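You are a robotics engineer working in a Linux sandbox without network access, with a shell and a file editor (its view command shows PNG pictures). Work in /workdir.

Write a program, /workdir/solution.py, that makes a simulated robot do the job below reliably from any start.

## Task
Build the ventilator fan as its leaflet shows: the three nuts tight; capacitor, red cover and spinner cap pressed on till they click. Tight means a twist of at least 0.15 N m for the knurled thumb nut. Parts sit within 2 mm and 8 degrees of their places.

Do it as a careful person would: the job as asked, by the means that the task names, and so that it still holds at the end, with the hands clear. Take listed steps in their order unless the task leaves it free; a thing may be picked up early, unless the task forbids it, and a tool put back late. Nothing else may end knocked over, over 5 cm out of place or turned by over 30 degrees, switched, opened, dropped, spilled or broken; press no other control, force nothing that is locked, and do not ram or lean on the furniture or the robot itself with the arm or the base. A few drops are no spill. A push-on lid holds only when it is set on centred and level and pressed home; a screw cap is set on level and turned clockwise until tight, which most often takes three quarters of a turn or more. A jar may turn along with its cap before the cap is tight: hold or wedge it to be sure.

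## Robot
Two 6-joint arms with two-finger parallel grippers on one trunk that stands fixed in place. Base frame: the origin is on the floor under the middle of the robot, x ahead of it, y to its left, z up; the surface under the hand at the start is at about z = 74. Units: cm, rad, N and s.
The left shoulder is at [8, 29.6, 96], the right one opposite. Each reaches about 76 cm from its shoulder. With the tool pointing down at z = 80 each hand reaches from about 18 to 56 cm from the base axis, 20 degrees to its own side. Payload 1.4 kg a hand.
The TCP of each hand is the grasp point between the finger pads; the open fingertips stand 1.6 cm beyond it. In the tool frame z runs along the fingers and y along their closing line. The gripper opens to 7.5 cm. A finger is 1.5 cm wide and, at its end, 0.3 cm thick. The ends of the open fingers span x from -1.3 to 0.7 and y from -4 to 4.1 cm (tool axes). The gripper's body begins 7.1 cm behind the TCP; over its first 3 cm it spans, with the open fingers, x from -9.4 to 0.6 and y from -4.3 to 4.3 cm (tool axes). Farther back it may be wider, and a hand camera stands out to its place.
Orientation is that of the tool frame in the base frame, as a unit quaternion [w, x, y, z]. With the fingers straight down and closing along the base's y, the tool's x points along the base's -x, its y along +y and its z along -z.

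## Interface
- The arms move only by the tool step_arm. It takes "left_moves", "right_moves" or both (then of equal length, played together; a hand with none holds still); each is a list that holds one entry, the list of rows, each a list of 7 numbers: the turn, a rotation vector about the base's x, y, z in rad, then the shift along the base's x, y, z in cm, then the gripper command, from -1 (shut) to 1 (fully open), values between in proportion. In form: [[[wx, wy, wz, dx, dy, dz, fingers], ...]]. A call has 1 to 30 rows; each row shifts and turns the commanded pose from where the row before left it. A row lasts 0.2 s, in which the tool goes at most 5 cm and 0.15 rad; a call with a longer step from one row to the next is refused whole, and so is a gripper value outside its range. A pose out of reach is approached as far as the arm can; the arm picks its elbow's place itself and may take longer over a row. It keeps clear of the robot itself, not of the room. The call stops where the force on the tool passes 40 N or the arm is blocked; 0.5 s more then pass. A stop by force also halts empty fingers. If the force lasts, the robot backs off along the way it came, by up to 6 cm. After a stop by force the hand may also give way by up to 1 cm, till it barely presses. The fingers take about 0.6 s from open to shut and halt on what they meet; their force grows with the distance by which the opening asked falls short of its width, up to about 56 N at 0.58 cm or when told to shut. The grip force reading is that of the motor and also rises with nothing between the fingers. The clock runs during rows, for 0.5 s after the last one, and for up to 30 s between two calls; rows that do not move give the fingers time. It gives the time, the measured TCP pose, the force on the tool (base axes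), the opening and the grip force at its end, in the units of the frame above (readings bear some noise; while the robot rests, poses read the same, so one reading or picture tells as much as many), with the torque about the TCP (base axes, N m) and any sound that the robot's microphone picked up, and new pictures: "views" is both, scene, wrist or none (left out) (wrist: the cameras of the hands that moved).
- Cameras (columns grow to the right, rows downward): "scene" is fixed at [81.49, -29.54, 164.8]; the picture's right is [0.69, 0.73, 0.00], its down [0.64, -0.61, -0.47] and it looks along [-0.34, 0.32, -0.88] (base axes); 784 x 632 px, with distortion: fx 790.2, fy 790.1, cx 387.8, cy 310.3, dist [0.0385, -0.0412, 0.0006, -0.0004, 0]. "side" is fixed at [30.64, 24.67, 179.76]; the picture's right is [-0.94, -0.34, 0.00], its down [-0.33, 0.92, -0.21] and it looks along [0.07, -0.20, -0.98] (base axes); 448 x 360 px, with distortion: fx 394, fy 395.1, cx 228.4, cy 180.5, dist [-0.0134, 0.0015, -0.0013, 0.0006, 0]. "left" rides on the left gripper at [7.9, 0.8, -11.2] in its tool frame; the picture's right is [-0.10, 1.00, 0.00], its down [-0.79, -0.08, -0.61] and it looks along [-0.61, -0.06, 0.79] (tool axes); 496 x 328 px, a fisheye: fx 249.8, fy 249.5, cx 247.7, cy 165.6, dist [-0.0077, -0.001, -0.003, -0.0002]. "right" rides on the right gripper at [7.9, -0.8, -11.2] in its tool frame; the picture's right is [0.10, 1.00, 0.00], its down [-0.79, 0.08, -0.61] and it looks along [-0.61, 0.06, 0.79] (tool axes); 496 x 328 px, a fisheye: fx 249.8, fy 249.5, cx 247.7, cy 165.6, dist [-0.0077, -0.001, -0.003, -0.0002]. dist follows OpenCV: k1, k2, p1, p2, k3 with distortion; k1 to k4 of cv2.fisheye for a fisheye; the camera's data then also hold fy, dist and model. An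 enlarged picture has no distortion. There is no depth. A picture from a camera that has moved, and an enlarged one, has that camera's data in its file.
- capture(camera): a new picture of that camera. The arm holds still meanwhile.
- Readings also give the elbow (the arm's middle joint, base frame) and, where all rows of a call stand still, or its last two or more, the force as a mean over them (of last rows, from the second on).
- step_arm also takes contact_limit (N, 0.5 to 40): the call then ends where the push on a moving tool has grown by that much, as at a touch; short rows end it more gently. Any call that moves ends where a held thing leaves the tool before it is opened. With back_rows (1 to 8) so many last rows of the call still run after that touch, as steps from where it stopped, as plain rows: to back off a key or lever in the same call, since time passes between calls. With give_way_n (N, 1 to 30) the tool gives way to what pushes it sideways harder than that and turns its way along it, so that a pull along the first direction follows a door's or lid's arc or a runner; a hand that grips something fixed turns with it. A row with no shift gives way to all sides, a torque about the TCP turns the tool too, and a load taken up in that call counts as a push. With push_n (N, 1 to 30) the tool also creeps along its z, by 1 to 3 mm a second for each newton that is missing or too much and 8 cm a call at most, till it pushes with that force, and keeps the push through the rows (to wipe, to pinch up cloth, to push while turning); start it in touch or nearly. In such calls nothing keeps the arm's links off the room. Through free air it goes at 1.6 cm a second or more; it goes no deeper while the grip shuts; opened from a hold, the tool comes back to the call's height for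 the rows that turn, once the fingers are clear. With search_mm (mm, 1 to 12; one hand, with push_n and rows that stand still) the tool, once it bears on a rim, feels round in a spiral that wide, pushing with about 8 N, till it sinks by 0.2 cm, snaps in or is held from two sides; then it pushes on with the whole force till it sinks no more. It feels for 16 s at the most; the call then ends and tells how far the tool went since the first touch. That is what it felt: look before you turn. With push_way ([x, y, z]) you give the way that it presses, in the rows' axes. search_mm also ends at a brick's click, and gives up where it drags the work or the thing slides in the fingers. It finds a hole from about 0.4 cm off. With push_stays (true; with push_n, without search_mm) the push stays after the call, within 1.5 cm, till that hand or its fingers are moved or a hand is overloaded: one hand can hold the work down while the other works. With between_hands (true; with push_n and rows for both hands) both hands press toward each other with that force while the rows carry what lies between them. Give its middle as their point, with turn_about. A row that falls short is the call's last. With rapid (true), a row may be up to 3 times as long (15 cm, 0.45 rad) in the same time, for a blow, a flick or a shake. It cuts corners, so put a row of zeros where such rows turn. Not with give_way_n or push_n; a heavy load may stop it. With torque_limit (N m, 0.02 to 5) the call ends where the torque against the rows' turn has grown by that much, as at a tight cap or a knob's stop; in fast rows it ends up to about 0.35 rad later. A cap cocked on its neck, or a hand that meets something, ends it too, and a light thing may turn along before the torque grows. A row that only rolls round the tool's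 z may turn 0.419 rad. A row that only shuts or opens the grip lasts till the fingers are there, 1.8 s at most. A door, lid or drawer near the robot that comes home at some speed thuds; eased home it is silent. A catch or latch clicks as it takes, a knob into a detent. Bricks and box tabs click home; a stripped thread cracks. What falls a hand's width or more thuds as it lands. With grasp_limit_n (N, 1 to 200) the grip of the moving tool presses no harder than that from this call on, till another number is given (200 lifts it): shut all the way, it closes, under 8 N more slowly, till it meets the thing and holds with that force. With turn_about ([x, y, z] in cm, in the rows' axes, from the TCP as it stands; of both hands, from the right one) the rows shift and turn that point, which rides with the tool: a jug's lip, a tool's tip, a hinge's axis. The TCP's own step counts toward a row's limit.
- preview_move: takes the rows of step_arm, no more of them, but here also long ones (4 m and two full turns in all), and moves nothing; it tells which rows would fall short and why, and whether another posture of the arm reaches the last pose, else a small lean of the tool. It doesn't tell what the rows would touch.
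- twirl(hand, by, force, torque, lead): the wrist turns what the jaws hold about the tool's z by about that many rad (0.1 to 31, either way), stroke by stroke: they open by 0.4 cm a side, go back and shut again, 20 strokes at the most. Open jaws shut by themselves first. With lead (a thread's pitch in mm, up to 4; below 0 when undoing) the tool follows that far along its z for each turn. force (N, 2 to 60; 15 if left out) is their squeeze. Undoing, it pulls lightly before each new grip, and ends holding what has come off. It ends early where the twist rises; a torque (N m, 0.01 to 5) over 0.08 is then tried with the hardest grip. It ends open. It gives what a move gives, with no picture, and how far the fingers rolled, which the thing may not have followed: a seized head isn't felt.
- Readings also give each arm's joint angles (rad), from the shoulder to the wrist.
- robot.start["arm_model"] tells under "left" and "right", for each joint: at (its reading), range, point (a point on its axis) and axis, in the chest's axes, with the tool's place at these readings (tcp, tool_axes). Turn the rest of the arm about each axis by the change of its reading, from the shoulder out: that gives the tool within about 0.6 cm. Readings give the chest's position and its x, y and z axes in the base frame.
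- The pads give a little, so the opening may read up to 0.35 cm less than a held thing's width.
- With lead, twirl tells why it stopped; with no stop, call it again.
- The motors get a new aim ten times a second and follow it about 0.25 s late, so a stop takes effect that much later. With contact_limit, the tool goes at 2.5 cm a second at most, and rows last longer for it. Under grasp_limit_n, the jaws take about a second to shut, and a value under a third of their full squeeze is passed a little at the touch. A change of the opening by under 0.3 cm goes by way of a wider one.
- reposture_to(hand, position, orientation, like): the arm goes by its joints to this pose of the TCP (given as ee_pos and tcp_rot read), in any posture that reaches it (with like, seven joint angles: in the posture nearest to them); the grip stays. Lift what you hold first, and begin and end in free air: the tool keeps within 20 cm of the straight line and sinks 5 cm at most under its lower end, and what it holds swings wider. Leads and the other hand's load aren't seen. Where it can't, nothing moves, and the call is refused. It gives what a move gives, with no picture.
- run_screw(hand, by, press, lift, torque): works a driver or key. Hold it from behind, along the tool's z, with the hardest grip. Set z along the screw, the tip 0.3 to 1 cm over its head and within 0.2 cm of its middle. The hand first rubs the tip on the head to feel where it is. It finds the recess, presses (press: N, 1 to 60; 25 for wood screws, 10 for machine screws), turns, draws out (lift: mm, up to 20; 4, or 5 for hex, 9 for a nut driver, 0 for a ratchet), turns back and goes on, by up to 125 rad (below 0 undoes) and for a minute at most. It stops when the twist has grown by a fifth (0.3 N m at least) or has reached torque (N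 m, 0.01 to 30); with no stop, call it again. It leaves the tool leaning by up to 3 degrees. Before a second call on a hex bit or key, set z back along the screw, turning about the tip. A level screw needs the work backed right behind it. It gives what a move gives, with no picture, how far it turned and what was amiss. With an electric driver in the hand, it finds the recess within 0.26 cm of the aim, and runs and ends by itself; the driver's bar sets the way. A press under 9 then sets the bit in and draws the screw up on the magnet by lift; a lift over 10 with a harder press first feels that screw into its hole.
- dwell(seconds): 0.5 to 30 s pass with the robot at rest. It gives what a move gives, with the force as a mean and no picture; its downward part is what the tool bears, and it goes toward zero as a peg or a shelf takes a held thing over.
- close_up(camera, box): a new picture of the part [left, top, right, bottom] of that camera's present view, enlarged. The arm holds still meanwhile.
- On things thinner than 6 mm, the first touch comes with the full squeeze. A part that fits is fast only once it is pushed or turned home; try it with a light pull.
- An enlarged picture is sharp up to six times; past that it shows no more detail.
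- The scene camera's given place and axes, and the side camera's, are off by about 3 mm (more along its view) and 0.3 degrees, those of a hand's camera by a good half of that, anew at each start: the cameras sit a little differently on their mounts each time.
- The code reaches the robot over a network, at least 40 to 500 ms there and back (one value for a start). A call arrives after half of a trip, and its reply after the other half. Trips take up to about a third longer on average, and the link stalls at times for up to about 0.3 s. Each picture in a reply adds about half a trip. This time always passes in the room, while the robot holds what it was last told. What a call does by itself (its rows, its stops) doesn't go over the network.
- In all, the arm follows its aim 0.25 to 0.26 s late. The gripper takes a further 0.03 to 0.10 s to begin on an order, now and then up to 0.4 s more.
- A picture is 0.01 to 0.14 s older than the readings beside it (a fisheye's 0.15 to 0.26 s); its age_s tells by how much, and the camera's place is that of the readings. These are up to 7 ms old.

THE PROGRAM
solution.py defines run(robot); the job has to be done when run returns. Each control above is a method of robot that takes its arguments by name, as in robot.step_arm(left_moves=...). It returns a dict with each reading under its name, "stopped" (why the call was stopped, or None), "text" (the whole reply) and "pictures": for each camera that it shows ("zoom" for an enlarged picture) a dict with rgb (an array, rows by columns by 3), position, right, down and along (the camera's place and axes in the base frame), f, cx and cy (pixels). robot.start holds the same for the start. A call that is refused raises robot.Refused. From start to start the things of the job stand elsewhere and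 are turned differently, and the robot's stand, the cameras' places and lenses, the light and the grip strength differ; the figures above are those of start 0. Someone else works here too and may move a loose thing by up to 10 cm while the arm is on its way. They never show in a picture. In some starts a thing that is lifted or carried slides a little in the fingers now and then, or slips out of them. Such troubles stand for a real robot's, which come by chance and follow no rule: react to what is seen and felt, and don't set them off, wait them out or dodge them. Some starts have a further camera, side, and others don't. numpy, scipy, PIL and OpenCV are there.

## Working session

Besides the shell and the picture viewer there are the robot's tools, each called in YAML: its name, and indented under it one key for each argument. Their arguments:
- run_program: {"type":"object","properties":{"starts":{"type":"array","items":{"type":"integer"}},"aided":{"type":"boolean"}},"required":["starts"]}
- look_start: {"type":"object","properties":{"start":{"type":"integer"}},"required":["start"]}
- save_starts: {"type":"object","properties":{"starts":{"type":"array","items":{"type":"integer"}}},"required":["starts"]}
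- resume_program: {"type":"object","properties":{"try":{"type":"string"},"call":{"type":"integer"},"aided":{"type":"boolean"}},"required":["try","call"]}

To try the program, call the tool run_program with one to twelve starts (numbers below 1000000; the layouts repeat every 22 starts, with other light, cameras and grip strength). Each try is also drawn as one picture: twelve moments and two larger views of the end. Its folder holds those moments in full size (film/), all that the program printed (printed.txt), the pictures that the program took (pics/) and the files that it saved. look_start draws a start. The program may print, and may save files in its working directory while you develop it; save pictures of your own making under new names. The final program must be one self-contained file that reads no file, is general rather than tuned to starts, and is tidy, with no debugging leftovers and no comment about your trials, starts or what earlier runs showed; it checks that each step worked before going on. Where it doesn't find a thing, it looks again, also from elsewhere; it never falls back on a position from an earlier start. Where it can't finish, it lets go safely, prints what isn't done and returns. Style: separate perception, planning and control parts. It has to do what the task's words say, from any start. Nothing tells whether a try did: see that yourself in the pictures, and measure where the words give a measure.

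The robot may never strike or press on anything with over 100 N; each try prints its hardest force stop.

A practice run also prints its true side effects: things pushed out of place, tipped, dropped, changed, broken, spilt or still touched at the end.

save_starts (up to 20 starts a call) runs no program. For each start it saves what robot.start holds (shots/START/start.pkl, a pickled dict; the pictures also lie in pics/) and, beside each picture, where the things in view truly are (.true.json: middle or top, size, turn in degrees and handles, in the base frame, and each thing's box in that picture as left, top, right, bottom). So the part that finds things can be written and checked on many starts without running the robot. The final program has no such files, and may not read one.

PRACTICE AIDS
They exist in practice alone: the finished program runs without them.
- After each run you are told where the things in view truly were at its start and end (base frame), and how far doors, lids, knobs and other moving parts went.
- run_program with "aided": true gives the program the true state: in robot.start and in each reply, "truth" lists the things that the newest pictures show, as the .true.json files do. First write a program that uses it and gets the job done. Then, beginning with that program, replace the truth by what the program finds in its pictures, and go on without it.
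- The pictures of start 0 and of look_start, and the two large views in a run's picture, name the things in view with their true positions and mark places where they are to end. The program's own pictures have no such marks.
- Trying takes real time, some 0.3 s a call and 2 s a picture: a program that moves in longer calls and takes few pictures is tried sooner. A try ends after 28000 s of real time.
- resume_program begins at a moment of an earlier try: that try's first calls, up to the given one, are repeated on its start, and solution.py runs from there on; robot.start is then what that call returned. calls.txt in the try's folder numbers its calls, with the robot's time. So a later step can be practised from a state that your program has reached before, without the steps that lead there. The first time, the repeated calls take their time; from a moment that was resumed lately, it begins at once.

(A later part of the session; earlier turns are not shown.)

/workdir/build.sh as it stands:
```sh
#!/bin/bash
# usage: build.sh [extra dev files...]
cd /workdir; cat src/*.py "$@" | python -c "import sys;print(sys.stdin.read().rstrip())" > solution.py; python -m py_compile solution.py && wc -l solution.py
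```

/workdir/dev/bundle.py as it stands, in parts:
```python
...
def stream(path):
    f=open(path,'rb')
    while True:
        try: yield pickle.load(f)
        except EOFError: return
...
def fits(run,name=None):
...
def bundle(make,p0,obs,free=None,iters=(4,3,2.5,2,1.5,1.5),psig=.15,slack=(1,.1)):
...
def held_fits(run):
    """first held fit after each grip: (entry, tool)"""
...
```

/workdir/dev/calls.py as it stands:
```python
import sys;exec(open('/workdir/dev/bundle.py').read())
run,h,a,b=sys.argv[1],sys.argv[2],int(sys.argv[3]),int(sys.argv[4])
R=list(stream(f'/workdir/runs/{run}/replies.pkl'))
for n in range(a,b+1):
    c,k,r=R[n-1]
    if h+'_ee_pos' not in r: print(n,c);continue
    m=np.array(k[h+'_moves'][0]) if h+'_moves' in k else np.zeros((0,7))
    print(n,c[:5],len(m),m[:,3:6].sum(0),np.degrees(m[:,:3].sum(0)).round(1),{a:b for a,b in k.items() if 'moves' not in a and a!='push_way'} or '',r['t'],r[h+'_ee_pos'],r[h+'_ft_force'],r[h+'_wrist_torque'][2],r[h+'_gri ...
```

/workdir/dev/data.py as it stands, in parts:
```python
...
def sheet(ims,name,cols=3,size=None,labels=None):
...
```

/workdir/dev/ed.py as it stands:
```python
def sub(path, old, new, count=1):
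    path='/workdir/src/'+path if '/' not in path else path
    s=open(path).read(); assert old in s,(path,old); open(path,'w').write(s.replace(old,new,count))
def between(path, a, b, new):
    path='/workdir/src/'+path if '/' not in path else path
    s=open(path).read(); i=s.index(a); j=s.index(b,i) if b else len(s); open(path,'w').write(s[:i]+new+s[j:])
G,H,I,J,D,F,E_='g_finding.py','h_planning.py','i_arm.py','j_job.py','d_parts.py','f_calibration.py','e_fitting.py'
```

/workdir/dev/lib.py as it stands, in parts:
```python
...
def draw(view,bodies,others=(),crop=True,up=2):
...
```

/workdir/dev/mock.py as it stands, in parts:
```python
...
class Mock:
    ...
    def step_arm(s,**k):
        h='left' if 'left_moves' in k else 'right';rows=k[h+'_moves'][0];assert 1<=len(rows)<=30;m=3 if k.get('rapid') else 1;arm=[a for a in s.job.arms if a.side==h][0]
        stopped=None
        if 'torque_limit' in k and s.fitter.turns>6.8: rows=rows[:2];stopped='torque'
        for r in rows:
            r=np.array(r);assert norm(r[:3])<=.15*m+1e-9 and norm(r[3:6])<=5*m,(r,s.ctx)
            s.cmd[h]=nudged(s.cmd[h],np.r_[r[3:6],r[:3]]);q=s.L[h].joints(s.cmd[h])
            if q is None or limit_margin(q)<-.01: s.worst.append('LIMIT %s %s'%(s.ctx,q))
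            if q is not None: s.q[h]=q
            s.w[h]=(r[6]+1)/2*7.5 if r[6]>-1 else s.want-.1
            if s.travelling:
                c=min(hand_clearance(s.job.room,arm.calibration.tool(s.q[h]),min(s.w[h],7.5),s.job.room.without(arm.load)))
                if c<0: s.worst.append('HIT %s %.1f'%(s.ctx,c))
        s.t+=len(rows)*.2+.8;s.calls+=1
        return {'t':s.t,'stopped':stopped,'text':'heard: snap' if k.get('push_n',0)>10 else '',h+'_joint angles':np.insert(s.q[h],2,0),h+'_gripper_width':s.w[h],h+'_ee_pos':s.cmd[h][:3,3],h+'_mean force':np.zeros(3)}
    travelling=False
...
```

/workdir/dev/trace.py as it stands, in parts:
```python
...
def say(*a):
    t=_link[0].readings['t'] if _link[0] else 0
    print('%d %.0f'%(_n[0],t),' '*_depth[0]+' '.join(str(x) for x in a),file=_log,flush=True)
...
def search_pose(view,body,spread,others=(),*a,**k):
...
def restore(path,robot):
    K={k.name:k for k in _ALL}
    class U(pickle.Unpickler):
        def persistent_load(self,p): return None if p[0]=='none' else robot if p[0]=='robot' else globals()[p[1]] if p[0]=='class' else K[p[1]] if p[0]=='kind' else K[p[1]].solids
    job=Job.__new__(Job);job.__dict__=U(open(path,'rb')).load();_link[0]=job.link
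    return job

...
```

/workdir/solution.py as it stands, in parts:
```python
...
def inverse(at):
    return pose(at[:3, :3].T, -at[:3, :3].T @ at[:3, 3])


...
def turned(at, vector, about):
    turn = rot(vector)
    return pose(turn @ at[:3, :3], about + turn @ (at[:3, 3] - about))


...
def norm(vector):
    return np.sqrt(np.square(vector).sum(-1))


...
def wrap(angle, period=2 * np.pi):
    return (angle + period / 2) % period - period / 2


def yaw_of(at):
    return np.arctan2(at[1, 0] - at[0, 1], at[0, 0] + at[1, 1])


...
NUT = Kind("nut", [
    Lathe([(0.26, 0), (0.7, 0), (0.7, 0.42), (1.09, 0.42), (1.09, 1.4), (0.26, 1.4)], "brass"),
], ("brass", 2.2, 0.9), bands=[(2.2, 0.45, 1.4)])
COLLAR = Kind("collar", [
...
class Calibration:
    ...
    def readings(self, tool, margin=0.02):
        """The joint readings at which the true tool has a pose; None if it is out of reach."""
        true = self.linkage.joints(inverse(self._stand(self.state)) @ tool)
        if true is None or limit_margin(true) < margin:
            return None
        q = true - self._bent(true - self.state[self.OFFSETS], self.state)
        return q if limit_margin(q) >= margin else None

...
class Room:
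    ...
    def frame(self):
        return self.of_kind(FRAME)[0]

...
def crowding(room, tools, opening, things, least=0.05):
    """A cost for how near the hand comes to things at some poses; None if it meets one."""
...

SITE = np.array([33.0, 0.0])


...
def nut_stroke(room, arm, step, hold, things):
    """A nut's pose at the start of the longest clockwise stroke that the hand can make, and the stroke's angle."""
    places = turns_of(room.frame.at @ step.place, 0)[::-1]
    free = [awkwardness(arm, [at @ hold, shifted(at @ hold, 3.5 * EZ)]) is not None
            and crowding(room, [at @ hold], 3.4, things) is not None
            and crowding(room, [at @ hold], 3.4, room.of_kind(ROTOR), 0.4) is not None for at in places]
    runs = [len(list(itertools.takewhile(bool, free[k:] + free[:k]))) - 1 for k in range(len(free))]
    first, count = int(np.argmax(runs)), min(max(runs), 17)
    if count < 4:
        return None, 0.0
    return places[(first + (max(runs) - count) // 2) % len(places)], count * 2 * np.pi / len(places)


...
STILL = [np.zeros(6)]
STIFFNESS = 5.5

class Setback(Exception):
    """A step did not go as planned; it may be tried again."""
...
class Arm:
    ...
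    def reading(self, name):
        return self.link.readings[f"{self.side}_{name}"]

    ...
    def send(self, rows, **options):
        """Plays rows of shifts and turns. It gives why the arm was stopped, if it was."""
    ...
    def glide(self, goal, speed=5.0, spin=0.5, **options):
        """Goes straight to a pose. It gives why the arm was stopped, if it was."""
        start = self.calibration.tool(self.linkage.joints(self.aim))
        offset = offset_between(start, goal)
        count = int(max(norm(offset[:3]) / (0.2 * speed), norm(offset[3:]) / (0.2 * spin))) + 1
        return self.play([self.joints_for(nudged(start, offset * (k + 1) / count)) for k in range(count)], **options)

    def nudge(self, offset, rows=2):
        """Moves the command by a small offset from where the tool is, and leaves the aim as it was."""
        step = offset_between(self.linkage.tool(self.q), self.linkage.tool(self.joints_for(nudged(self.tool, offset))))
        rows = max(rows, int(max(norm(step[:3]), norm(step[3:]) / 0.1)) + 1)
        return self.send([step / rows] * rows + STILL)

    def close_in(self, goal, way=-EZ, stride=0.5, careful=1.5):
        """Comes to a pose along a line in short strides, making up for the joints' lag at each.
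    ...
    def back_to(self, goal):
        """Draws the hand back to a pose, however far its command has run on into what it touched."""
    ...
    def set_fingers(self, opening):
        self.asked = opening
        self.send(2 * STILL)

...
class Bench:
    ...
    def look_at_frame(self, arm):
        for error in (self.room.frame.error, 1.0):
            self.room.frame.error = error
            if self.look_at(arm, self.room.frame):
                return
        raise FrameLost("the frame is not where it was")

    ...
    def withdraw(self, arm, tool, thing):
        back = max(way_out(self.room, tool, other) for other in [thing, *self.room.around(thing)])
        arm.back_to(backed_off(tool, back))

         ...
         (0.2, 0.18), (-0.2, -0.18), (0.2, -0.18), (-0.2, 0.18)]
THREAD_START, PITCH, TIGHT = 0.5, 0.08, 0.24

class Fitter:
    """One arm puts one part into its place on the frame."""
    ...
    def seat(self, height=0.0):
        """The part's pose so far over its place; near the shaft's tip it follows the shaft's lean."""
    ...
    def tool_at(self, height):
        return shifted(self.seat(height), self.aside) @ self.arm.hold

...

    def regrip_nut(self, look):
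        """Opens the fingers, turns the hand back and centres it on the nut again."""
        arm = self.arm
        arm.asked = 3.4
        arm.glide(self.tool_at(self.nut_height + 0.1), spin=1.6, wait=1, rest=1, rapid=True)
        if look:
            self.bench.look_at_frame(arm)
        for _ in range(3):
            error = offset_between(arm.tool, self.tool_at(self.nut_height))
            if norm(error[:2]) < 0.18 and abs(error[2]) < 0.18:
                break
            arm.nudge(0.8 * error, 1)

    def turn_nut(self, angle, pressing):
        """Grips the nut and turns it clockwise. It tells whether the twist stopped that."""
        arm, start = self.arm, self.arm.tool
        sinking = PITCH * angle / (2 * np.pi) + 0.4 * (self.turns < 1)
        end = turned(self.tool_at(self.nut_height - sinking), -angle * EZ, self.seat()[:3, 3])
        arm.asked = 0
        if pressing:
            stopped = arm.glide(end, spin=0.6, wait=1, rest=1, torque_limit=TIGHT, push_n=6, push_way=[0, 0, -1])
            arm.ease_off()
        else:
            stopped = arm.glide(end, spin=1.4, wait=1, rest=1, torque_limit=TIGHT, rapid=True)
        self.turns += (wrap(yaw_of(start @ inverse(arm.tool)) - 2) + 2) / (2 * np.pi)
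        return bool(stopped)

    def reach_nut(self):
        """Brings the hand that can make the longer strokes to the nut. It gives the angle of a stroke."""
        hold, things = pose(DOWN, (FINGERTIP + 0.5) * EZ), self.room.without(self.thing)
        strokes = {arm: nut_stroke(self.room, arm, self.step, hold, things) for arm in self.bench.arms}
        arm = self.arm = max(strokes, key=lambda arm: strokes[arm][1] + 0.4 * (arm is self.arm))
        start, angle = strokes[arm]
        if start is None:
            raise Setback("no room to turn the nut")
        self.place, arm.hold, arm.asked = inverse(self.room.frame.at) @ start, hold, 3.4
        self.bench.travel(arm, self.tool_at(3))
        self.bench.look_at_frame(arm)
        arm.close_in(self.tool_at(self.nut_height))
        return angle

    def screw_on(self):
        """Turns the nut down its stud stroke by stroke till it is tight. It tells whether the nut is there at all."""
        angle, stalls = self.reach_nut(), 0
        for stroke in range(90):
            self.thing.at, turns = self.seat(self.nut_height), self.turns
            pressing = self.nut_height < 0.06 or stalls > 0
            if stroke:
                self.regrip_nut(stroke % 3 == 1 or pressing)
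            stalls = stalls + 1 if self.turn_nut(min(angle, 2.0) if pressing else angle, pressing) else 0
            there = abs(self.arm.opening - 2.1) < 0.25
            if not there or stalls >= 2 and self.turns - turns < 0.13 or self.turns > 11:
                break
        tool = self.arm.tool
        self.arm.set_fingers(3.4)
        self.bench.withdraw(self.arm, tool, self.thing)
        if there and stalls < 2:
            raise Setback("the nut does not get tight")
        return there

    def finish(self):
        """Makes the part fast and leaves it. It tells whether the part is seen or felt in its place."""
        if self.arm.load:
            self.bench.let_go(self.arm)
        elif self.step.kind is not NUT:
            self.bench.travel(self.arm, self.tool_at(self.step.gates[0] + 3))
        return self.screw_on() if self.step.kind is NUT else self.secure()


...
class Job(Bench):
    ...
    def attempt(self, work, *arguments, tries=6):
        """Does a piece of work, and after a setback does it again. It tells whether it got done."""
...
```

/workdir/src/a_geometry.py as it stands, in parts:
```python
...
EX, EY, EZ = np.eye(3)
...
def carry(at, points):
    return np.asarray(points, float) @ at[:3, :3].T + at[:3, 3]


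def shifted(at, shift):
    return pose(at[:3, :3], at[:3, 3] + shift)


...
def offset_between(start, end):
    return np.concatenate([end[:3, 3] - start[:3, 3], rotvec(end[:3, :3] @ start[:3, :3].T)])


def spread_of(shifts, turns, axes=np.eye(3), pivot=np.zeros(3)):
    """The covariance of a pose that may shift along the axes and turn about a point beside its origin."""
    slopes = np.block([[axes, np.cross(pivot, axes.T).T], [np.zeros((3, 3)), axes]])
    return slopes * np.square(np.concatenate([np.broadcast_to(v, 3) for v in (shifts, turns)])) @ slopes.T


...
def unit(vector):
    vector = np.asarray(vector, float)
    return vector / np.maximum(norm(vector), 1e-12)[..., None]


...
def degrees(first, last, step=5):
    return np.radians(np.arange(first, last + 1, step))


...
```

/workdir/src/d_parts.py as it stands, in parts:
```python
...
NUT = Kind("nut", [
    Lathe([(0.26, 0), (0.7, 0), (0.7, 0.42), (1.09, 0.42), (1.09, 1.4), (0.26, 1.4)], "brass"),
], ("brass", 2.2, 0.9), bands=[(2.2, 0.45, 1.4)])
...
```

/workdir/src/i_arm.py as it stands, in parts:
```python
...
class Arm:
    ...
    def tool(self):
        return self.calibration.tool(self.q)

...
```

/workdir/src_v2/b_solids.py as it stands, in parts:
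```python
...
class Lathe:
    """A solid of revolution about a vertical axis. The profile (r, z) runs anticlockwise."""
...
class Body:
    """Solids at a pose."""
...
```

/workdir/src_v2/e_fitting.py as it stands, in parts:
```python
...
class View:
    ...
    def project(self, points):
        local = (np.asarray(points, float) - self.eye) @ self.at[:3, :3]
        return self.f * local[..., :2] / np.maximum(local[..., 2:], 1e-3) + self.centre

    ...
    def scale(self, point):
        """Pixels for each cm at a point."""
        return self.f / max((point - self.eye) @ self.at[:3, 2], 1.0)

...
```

```bash
cd /workdir && export OPENBLAS_NUM_THREADS=1; cat > /tmp/b1.py <<'E'
exec(open('/workdir/dev/bundle.py').read())
obs=[]
for d in sorted(glob.glob('runs/013*')):
    run=os.path.basename(d);ns={e['n'] for e in held_fits(run) if e['name']==['nut']};seen=set()
    for e in fits(run,'nut'):
        if e['n'] in seen: continue
        seen.add(e['n']);tool=e['others'][0].at
        if e['n'] in ns: e['anchor']=e['prior'];e['sp']=spread_of([.15,.1,.01],[.01,.02,.01],tool[:3,:3]);obs.append(e)
        elif e['spread'][3,3]<1e-5 and e['score']>.28:
            a=e['at'].copy();a[2,3]=e['prior'][2,3];a=shifted(e['at'],unit(e['at'][:3,3]-e['cam'][:3,3])*0);e['anchor']=shifted(e['at'],(e['prior'][2,3]-e['at'][2,3])*EZ);e['sp']=spread_of([.3,.3,.01],.002);obs.append(e)
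print(len(obs))
def make(p): return [Lathe([(0.26,0),(0.7,0),(0.7,p['z0']),(p['R'],p['z0']),(p['R'],p['H']),(p['c'],p['H']),(p['b'],p['H']-.05),(p['b']-.001,.1)],'brass')]
p=bundle(make,dict(z0=.5,R=1.08,H=1.4,c=.31,b=.26),obs,iters=(4,3,2,1.5,1.5))
S=make(p);ims=[]
for e in obs[::2][:12]:
    v=e['view'];c=v.project(carry(e['at'],NUT.middle));h=int(1.9*v.scale(e['at'][:3,3]));im=draw(v,[Body(S,e['at'])],e['others'][:1],crop=False,up=2)
    ims.append(cv2.getRectSubPix(im,(4*h,4*h),tuple(2*c)))
sheet(ims,'a',4,300)
E
python /tmp/b1.py
```

```text
10
4 score 0.291
3 score 0.334
2 score 0.345
1.5 score 0.335
1.5 score 0.356
z0=0.535(56) R=1.061(5) H=1.458(52) c=0.282(5) b=0.250(6)
```

View /workdir/v/a.jpg

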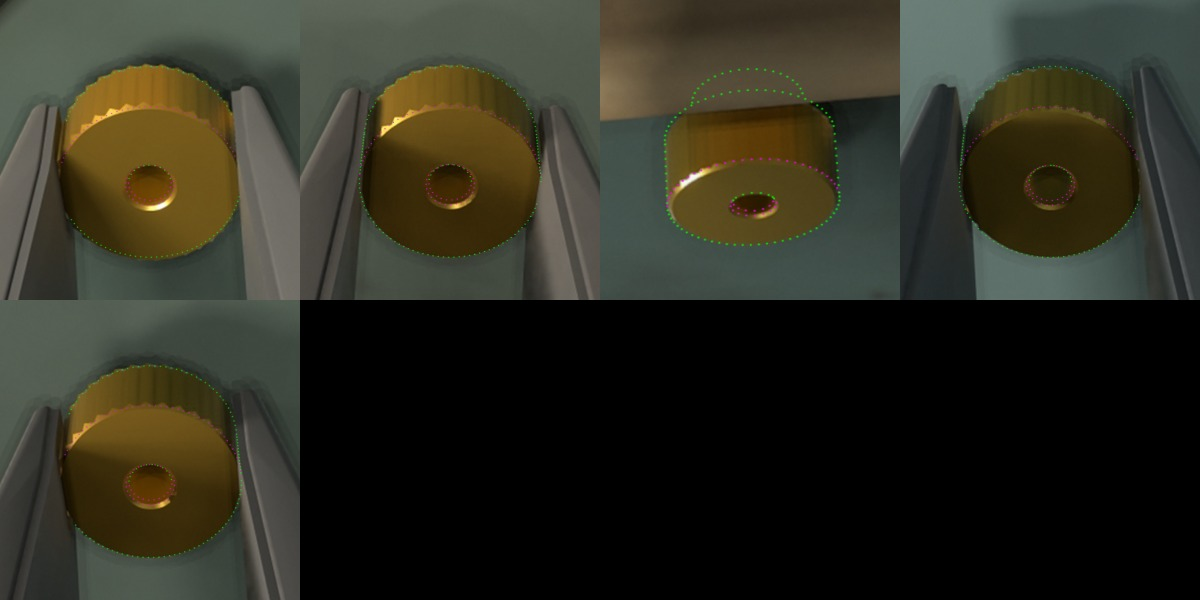

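```bash
cd /workdir && export OPENBLAS_NUM_THREADS=1; cat > /tmp/b2.py <<'E'
exec(open('/workdir/dev/bundle.py').read())
obs=[]
for d in sorted(glob.glob('runs/013*')):
    run=os.path.basename(d);ns={e['n'] for e in held_fits(run) if e['name']==['nut']};seen=set()
    for e in fits(run,'nut'):
        if e['n'] in seen or e['n'] not in ns: continue
        seen.add(e['n']);obs.append(e)
def model(z0,R,ch,c,blind=()): return [Lathe([(0.26,0),(0.7,0),(0.7,z0),(R,z0),(R,1.4-ch),(R-ch,1.4),(c,1.4),(.26,1.4-(c-.26))],'brass',blind=blind)]
for name,S in [('old',NUT.solids)]+[(str(a),model(*a)) for a in [(.48,1.06,.002,.29),(.48,1.07,.05,.31),(.5,1.08,.06,.31),(.48,1.07,.03,.31),(.46,1.07,.05,.31,[4]),(.48,1.06,.03,.31,[4,7]),(.48,1.07,.05,.31,[4,7])]]:
    out=[]
    for e in obs:
        tool=e['others'][0].at;pinch=carry(tool,EZ)-e['prior'][:3,3];r=[]
        for slide in (1,3.5):
            f=search_pose(e['view'],Body(S,e['prior']),spread_of([0.15*slide,0.1,0.15*slide],[0.01,0.06*slide,0.01],tool[:3,:3],pinch),e['others'])
            d=(carry(f.at,NUT.middle)-carry(e['prior'],NUT.middle))@tool[:3,:3];r+=[f.score,d[0],d[2],np.degrees(offset_between(e['prior'],f.at)[3:]@tool[:3,1])]
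        out.append(r)
    out=np.array(out);print('%-36s'%name,out.mean(0),out.std(0)[5:])
E
python /tmp/b2.py
```

```text
old                                  [ 0.32 -0.08 -0.    0.57  0.4  -0.28  0.27 -0.35] [0.1  0.12 2.33]
(0.48, 1.06, 0.002, 0.29)            [ 0.39 -0.09  0.    0.45  0.4  -0.11  0.03  0.41] [0.08 0.13 1.06]
(0.48, 1.07, 0.05, 0.31)             [ 0.37 -0.05 -0.08 -0.62  0.39 -0.01 -0.14 -0.13] [0.11 0.13 0.58]
(0.5, 1.08, 0.06, 0.31)              [ 0.36 -0.05 -0.07 -0.52  0.37 -0.02 -0.11 -0.18] [0.12 0.13 0.56]
(0.48, 1.07, 0.03, 0.31)             [ 0.38 -0.07 -0.04  0.34  0.39 -0.08 -0.03  0.37] [0.11 0.13 0.39]
(0.46, 1.07, 0.05, 0.31, [4])        [ 0.38 -0.05 -0.09 -0.62  0.42  0.01 -0.17 -0.37] [0.1  0.16 0.5 ]
(0.48, 1.06, 0.03, 0.31, [4, 7])     [ 0.37 -0.05 -0.06  0.18  0.42  0.01 -0.16  0.52] [0.11 0.14 0.36]
(0.48, 1.07, 0.05, 0.31, [4, 7])     [ 0.37 -0.05 -0.08 -0.39  0.43  0.03 -0.21  0.01] [0.1  0.15 0.44]
```

```bash
cd /workdir && export OPENBLAS_NUM_THREADS=1; python - <<'E'
exec(open('/workdir/dev/bundle.py').read())
D={}
for d in sorted(glob.glob('runs/013*')):
    run=os.path.basename(d);R=list(stream(f'{d}/replies.pkl'))
    for e in held_fits(run):
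        c,k,r=R[e['n']-2];h='left' if 'left_moves' in k else 'right'
        D.setdefault(e['name'][0],[]).append(r[h+'_ft_force'][2])
for k,v in D.items(): print(k,len(v),'%.1f %.1f'%(np.mean(v),np.std(v)),end=' | ')
E
echo; python dev/calls.py 013_start143 left 541 553;  python dev/calls.py 013_start132 left 393 404; python dev/calls.py 013_start139 left 590 599; grep -h '!!' runs/013*/trace.txt | cut -d' ' -f3- | sed 's/^ *//' | cut -c1-250 | sort | uniq -c | sort -rn | head
```

```text
frame 12 -8.6 1.5 | capacitor 18 -1.5 0.9 | fuse carrier 24 -1.3 0.7 | red cover 11 -1.0 1.4 | tube 40 -1.5 0.8 | bearing 20 -1.1 0.6 | stator 11 -4.4 1.6 | rotor 9 -2.6 0.6 | nylon spacer 11 -1.4 1.1 | end shield 11 -1.7 0.8 | nut 9 -1.2 1.0 | spinner cap 1 -1.3 0.0 | 
541 step_ 13 [-0.1  -0.07  0.18] [   6.    -4.  -169.8] {'torque_limit': 0.24, 'rapid': True} 828.5 [30.6, -9.61, 82.89] [2.6, -3.8, -2.8] 0.04 2.04 
542 step_ 12 [ 0.08  0.06 -0.22] [ -6.    4.1 169.8] {'rapid': True} 831.8 [30.39, -9.57, 82.42] [7.6, -11.2, 0.3] -0.01 3.44 
543 step_ 13 [-0.08 -0.06  0.18] [   6.    -4.1 -169.8] {'torque_limit': 0.24, 'rapid': True} 835.6 [30.61, -9.67, 82.69] [0.1, -1.2, 0.0] -0.01 2.07 
544 step_ 12 [ 0.08  0.06 -0.22] [ -6.    4.1 169.8] {'rapid': True} 838.9 [30.35, -9.53, 82.38] [2.0, -3.5, -0.2] -0.03 3.38 
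545 close_up
546 step_ 19 [-0.09 -0.09  0.08] [   4.    -2.5 -114.5] {'torque_limit': 0.24, 'push_n': 6} 846.9 [30.43, -9.5, 82.38] [1.0, -2.4, 10.1] 0.05 2.09 
547 step_ 10 [0. 0. 0.] [0. 0. 0.] {'push_n': 1} 849.5 [30.54, -9.44, 82.45] [-0.7, 1.4, 4.1] 0.12 2.09 
548 step_ 9 [0.1  0.07 1.04] [ -4.    2.5 114.5] {'rapid': True} 852.6 [31.81, -10.64, 81.43] [-5.3, 9.2, -2.3] -0.12 3.4 
549 close_up
550 step_ 3 [-1.41  0.88  0.71] [ 2.4  2.3 -0. ]  854.1 [31.6, -10.7, 81.62] [4.3, -4.2, -2.8] -0.05 3.34 
551 step_ 3 [-1.28  0.94  0.52] [ 2.3  2.5 -0.6]  855.4 [28.62, -8.2, 82.8] [3.7, -4.4, 1.1] 0.02 3.34 
552 step_ 3 [ 1.12 -1.06 -0.37] [-2.6 -2.3  0.1]  856.6 [28.78, -8.34, 82.61] [-0.8, 1.8, 1.0] -0.02 3.34 
553 step_ 19 [-0.55 -0.07  0.08] [   4.    -2.6 -114.6] {'torque_limit': 0.24, 'push_n': 6} 861.3 [28.18, -8.22, 78.69] [0.4, 0.8, 1.7] 0.06 0.0 
393 step_ 12 [-0.09  0.11 -0.47] [  -0.2   -4.9 -159.9] {'torque_limit': 0.24, 'rapid': True} 625.1 [36.72, -5.17, 82.55] [3.3, -4.5, 2.2] 0.06 2.04 
394 step_ 11 [ 0.09 -0.11  0.54] [  0.2   4.9 159.9] {'rapid': True} 628.2 [36.61, -5.17, 82.37] [12.1, -11.3, -1.1] -0.02 3.44 
395 close_up
396 step_ 2 [ 0.09 -0.04  0.27] [-0.2 -0.4 -0.1]  629.8 [36.65, -5.19, 82.64] [-0.5, 1.1, 0.1] -0.03 3.44 
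397 step_ 12 [-0.09  0.09 -0.53] [  -0.2   -4.9 -159.9] {'torque_limit': 0.24, 'rapid': True} 633.6 [36.82, -5.12, 82.62] [1.5, -2.3, 0.1] 0.01 2.07 
398 step_ 11 [ 0.09 -0.11  0.54] [  0.2   4.9 159.9] {'rapid': True} 636.7 [36.72, -5.3, 82.63] [3.1, -3.4, -0.6] -0.01 3.38 
399 step_ 12 [-0.09  0.11 -0.58] [  -0.2   -4.9 -159.9] {'torque_limit': 0.24, 'rapid': True} 640.4 [36.82, -5.12, 82.54] [0.3, -1.0, 1.7] 0.04 2.06 
400 step_ 11 [ 0.09 -0.11  0.54] [  0.2   4.9 159.9] {'rapid': True} 643.6 [36.65, -5.3, 82.73] [7.3, -6.3, 0.5] -0.02 3.46 
401 step_ 12 [-0.09  0.11 -0.17] [  -0.2   -4.9 -159.9] {'torque_limit': 0.24, 'rapid': True} 647.3 [36.84, -5.14, 82.65] [1.9, -2.0, -0.2] 0.06 2.04 
402 step_ 11 [ 0.09 -0.11  0.14] [  0.2   4.9 159.9] {'rapid': True} 650.5 [36.73, -5.33, 82.78] [5.3, -5.1, 0.1] -0.05 3.35 
403 close_up
404 step_ 12 [-0.14  0.13 -0.18] [  -0.2   -4.9 -160. ] {'torque_limit': 0.24, 'rapid': True} 654.8 [36.73, -5.15, 82.67] [4.2, -5.2, 3.1] 0.0 2.05 
590 step_ 4 [-0.12  0.12  2.6 ] [ 0.   0.1 -0.1]  853.5 [36.67, 0.37, 84.96] [-0.9, 1.2, -2.7] 0.04 3.68 
591 step_ 20 [ 0.46 -0.36  0.52] [ -3.6   9.  109.8]  858.5 [37.08, -0.34, 86.41] [-0.8, -0.1, 1.3] -0.01 3.38 
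592 close_up
593 step_ 3 [ 0.19  0.27 -1.95] [0.2 0.4 0.8]  859.9 [37.29, 0.06, 84.3] [1.5, -1.2, 0.8] -0.04 3.38 
594 step_ 3 [ 0.01 -0.11 -0.43] [-0.1 -0.1 -0.1]  861.1 [37.36, 0.02, 83.84] [-1.5, 0.6, 0.4] -0.01 3.38 
595 step_ 3 [-0.02 -0.09 -0.41] [-0.  0. -0.]  862.3 [37.36, -0.05, 83.45] [-0.7, -0.1, -0.3] 0.03 3.38 
596 step_ 3 [-0.03 -0.01 -0.42] [ 0.  0. -0.]  863.7 [37.32, -0.06, 83.08] [-1.0, -0.6, 0.9] -0.03 3.38 
597 step_ 13 [-0.03 -0.31 -0.76] [   6.1  -10.2 -169.6] {'torque_limit': 0.24, 'rapid': True} 867.4 [37.45, -0.63, 82.72] [2.0, -1.8, 3.4] 0.05 0.03 
598 step_ 2 [0. 0. 0.] [0. 0. 0.]  868.8 [37.79, -0.76, 82.61] [1.9, -1.7, 1.2] 0.03 3.4 
599 step_ 5 [-0.49  0.25  3.21] [0.2 1.  0.1]  870.4 [36.8, -0.05, 84.73] [1.0, 0.2, -0.8] 0.0 3.4 
     21 !! step_arm None heard: snap
      1 !! step_arm stopped in row 9 (left hand): the torque grew by the amount asked; the commanded pose is now the measured one
      1 !! step_arm stopped in row 7 (right hand): the held thing left the tool; the commanded pose is now the measured one
      1 !! step_arm stopped in row 4 (left hand): the torque grew by the amount asked; the commanded pose is now the measured one
      1 !! step_arm stopped in row 4 (left hand): the held thing left the tool; the commanded pose is now the measured one
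```

```bash
cd /workdir && export OPENBLAS_NUM_THREADS=1; grep -B2 -A3 'torque grew\|left the tool' runs/013*/trace.txt | cut -c6-190 | head -40; ls runs/013_start132/*.pkl | tail -12 | tr '\n' ' '; tail -3 runs/013_start132/calls.txt | cut -c1-200; grep -n "^364\|^ *364" runs/013_start132/calls.txt | cut -c1-200
python - <<'E'
exec(open('dev/ed.py').read())
sub(D,'''Lathe([(0.26, 0), (0.7, 0), (0.7, 0.42), (1.09, 0.42), (1.09, 1.4), (0.26, 1.4)], "brass"),
], ("brass", 2.2, 0.9), bands=[(2.2, 0.45, 1.4)])''','''Lathe([(0.26, 0), (0.7, 0), (0.7, 0.48), (1.063, 0.48), (1.063, 1.4), (0.29, 1.4), (0.26, 1.37)], "brass"),
], ("brass", 2.2, 0.9), bands=[(2.16, 0.48, 1.4)])''')
between(J,'    def regrip_nut','    def reach_nut','''    def regrip_nut(self, look):
        """Opens the fingers, turns the hand back and centres it on the nut again."""
        arm = self.arm
        arm.asked = NUT_OPENING
        arm.glide(self.tool_at(self.nut_height + 0.1), spin=1.6, wait=1, rest=1, rapid=True)
        if look:
            self.bench.look_at_frame(arm)
        goal = self.tool_at(self.nut_height)
        for _ in range(2):
            error = offset_between(arm.tool, goal)
            if 0.18 < max(norm(error[:2]), abs(error[2])) < 0.7:
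                arm.nudge(0.8 * error, 1)
        if norm(offset_between(arm.tool, goal)[:3]) > 0.4:
            arm.back_to(self.tool_at(3))
            arm.close_in(goal)

    def turn_nut(self, angle, gently):
        """Grips the nut and turns it clockwise. It tells whether that took a tight nut's twist."""
        arm, start = self.arm, self.arm.tool
        sinking = PITCH * angle / (2 * np.pi) + 0.4 * (self.turns < 1)
        end = turned(self.tool_at(self.nut_height - sinking), -angle * EZ, self.seat()[:3, 3])
        arm.asked = 0
        stopped = arm.glide(end, spin=0.6 if gently else 1.4, wait=1, rest=1, torque_limit=TIGHT, rapid=not gently)
        twist = arm.reading("wrist_torque")[2]
        self.turns += (wrap(yaw_of(start @ inverse(arm.tool)) - 2) + 2) / (2 * np.pi)
        if stopped:
            arm.send([np.r_[SAG * EZ, 0, 0, 0]])
        return bool(stopped) or twist > TIGHT

''')
between(J,'    def screw_on','    def finish','''    def screw_on(self):
        """Turns the nut down its stud stroke by stroke till it is tight. It tells whether the nut is there at all."""
        angle, stalls = self.reach_nut(), 0
        for stroke in range(90):
            self.thing.at = self.seat(self.nut_height)
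            gently = self.nut_height < 0.06 or stalls > 0
            if stroke:
                self.regrip_nut(stroke % 3 == 1 or gently)
            stalls = stalls + 1 if self.turn_nut(min(angle, 2.0) if gently else angle, gently) else 0
            there = abs(self.arm.opening - 2.1) < 0.25
            if not there or stalls == 2 or self.turns > 11:
                break
        tool = self.arm.tool
        self.arm.set_fingers(NUT_OPENING)
        self.bench.withdraw(self.arm, tool, self.thing)
        if there and stalls < 2:
            raise Setback("the nut does not get tight")
        return there

''')
sub(J,"THREAD_START, PITCH, TIGHT = 0.5, 0.08, 0.24","THREAD_START, PITCH, TIGHT = 0.5, 0.08, 0.26")
sub(J,"start, hold, 3.4","start, hold, NUT_OPENING")
sub(H,"crowding(room, [at @ hold], 3.4, things)","crowding(room, [at @ hold], NUT_OPENING, things)")
sub(H,"crowding(room, [at @ hold], 3.4, room","crowding(room, [at @ hold], NUT_OPENING, room")
sub(H,"SITE = np.array([33.0, 0.0])","SITE = np.array([33.0, 0.0])\nNUT_OPENING = 3.4")
sub(I,"STIFFNESS = 5.5","STIFFNESS, SAG = 4.5, 0.5")
E
cat > dev/exp.py <<'E'
STATE='/workdir/runs/013_start132/state_s11_364.pkl'
_so=Fitter.screw_on;_done=[]
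def _probe(s):
    r=_so(s)
    if r and len(_done)==2:
        s.reach_nut()
        for k in range(4):
            if k: s.regrip_nut(True)
            a=s.arm;a.set_fingers(0);y0=yaw_of(a.tool);at=s.tool_at(0);out=[]
            for j in range(1,9):
                a.glide(turned(at,-.1*j*(k+1)**.5*EZ,s.seat()[:3,3]),spin=.5,rest=2);out.append('%.0f:%.2f'%(np.degrees(wrap(y0-yaw_of(a.tool))),a.reading('wrist_torque')[2]))
            say('probe',*out,'w',a.opening,a.reading('grasp_force'),'frame %.1f'%np.degrees(yaw_of(s.room.frame.at)))
        s.regrip_nut(True);say('frame %.1f'%np.degrees(yaw_of(s.room.frame.at)));s.bench.withdraw(s.arm,s.arm.tool,s.thing)
    _done.append(1);return r
Fitter.screw_on=_probe
def _run(robot):
    job=restore(STATE,robot);_n[0]=int(STATE[:-4].split('_')[-1])
    for step in job.steps:
        if not step.done and not job.attempt(job.fit,step,tries=3): break
    job.attempt(job.park,*job.arms);print([s.kind.name for s in job.steps if not s.done])
E
sed -i "s/if 'torque_limit' in k and s.fitter.turns>6.8/if 'torque_limit' in k and s.fitter.turns>6.1/; s/h+'_mean force':np.zeros(3)/h+'_mean force':np.zeros(3),h+'_wrist_torque':np.zeros(3)/" dev/mock.py; (cd /tmp/mk; TRACE=1 python /workdir/dev/mock.py 4; grep -c "trace error" trace.txt); ./build.sh dev/trace.py dev/exp.py; cd /tmp/mk && python - <<'E'
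exec(open('/workdir/solution.py').read())
j=restore(STATE,None);print([s.done for s in j.steps],j.link.readings['t'])
E
```

```text
013_start137/trace.txt-324 533      h 0.44 F [4.0, -4.8, 1.3]
013_start137/trace.txt-324 533  let_go L
013_start137/trace.txt:326 536   !! step_arm stopped in row 4 (left hand): the held thing left the tool; the commanded pose is now the measured one
013_start137/trace.txt-328 537    fit frame s0.48 sh0.60 d [0.04 0.03 0.02] [-0.  0.  0.] chi0
013_start137/trace.txt-329 537    fit bearing s0.54 sh0.84 d [0.02 0.02 0.05] [ 0.1 -0.   0. ] chi0
013_start137/trace.txt-329 537   misfit -> 0.05 0.00

013_start139/trace.txt-526 759   turn 2.00 True False turns 5.96 w2.03 T [0.09, 0.0, 0.08] F [-0.7, -1.1, 7.4] e [-0.06 -0.19 -0.04] frame [32.83 -0.01] -24.6
013_start139/trace.txt-528 761   fit frame s0.46 sh0.35 d [-0.22  0.02  0.02] [ 0.   0.  -0.1] chi1
013_start139/trace.txt:532 770   !! step_arm stopped in row 9 (left hand): the torque grew by the amount asked; the commanded pose is now the measured one
013_start139/trace.txt-533 773   turn 2.00 True True turns 6.08 w2.00 T [-0.02, -0.05, 0.0] F [0.3, -0.7, 3.0] e [ 0.89 -0.81 -0.  ] frame [32.62  0.01] -24.6
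013_start139/trace.txt-535 775   fit frame s0.49 sh0.32 d [0.21 0.02 0.01] [-0.   0.  -0.1] chi1
013_start139/trace.txt:538 780   !! step_arm stopped in row 4 (left hand): the torque grew by the amount asked; the commanded pose is now the measured one
013_start139/trace.txt-539 782   turn 2.00 True True turns 6.10 w2.06 T [0.29, 0.15, -0.08] F [4.0, -3.9, 3.2] e [0.14 0.04 0.14] frame [32.82  0.03] -24.8
013_start139/trace.txt-541 785 DONE nut cpu 49
013_start139/trace.txt-541 785 fit step:nut

013_start140/trace.txt-470 641  held w3.10 [ 0.03 -0.06  0.09 -0.   -0.    0.01]
013_start140/trace.txt-470 641  set_in Fitting R shield[ 42.8 -39.3  75.6] cost 1.7 tilt0 w3.2 o4.8
013_start140/trace.txt:471 643   !! step_arm stopped in row 7 (right hand): the held thing left the tool; the commanded pose is now the measured one
013_start140/trace.txt-471 643   SETBACK the end shield slipped out of the fingers
013_start140/trace.txt-471 643 recover 
013_start140/trace.txt-471 643  find_frame False
runs/013_start132/state_s0_74.pkl runs/013_start132/state_s10_338.pkl runs/013_start132/state_s11_364.pkl runs/013_start132/state_s1_97.pkl runs/013_start132/state_s2_121.pkl runs/013_start132/state_s3_147.pkl runs/013_start132/state_s4_171.pkl runs/013_start132/state_s5_197.pkl runs/013_start132/state_s6_217.pkl runs/013_start132/state_s7_241.pkl runs/013_start132/state_s8_268.pkl runs/013_start132/state_s9_295.pkl 447 761.9 s close_up
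448 762.2 s close_up
449 762.6 s close_up
364:364 573.0 s close_up
4 t1153 calls 502 pics 171 cpu 25  SITE:fraL[35. -4.] UP:capL19 capL carL covR tubR tubR tubR beaL(4.3) staR rotL44 spaR beaL UP:shiR20 shiR nutR [41] nutL [49] nutL [44] colL UP:proR39 proR capL 
0
2622 solution.py
[True, True, True, True, True, True, True, True, True, True, True, True, False, False, False, False, False, False] 572.3
```

resume_program:
  try: "013_start132"
  call: 364

```text
start 132: the program ran to its end; ended at 1462 s after 490 calls; force stops 0; side effects: none; picture: runs/014_start132/film.png
truly, at the start (base frame, cm): ventilator frame middle [48.7, 5.4, 77.3], turned -85.0 degrees; long distance tube middle [44.1, 23.8, 77.2], turned 116.0 degrees; long distance tube middle [36.3, 39.3, 76.0], turned 39.0 degrees; long distance tube middle [53.5, 38.4, 76.0], turned -97.0 degrees; red-sealed bearing middle [26.8, 1.7, 74.4], turned -151.0 degrees; red-sealed bearing middle [43.9, 40.8, 74.4], turned -86.0 degrees; small wound stator middle [38.8, -34.7, 75.9], turned -81.0 degrees; cage rotor middle [67.2, 35.0, 79.0], turned 93.0 degrees; nylon spacer middle [37.4, 10.3, 74.5], turned -52.0 degrees; three-eared end shield middle [53.1, -19.2, 75.4], turned -81.0 degrees; shaft collar middle [35.9, 16.8, 74.4], turned -13.0 degrees; fan propeller middle [64.9, 3.5, 75.1], turned -87.0 degrees; porcelain fuse carrier middle [38.4, -10.8, 75.0], turned 134.0 degrees; knurled thumb nut middle [55.5, 19.2, 75.9], turned -164.0 degrees; knurled thumb nut middle [49.4, 36.1, 74.7], turned -12.0 degrees; knurled thumb nut middle [69.1, 20.6, 74.7], turned 33.0 degrees
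truly, at the end (base frame, cm): ventilator frame middle [39.1, -0.3, 77.3], turned -26.0 degrees; long distance tube middle [37.0, -4.7, 77.4], turned 30.0 degrees; long distance tube middle [43.8, 0.1, 77.4], turned 43.0 degrees; long distance tube middle [36.4, 3.6, 77.4], turned -112.0 degrees; red-sealed bearing middle [39.1, -0.3, 80.0], turned 169.0 degrees; red-sealed bearing middle [39.1, -0.3, 75.6], turned -151.0 degrees; small wound stator middle [39.1, -0.3, 77.5], turned -57.0 degrees; cage rotor middle [39.1, -0.3, 80.2], turned 37.0 degrees; nylon spacer middle [39.1, -0.3, 79.1], turned 173.0 degrees; three-eared end shield middle [38.6, -1.3, 79.6], turned -26.0 degrees; shaft collar middle [39.1, -0.3, 81.8], turned -38.0 degrees; fan propeller middle [39.2, -0.5, 83.4], turned -70.0 degrees; porcelain fuse carrier middle [42.0, -7.5, 76.1], turned 154.0 degrees; knurled thumb nut middle [43.8, 0.0, 80.5], turned -85.0 degrees; knurled thumb nut middle [37.0, -4.6, 80.5], turned 147.0 degrees; knurled thumb nut middle [36.4, 3.7, 80.5], turned -80.0 degrees
Setback: the left arm cannot reach that far.
Setback: the fingers missed the spinner cap.
Setback: the fingers missed the spinner cap.
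['spinner cap']
```

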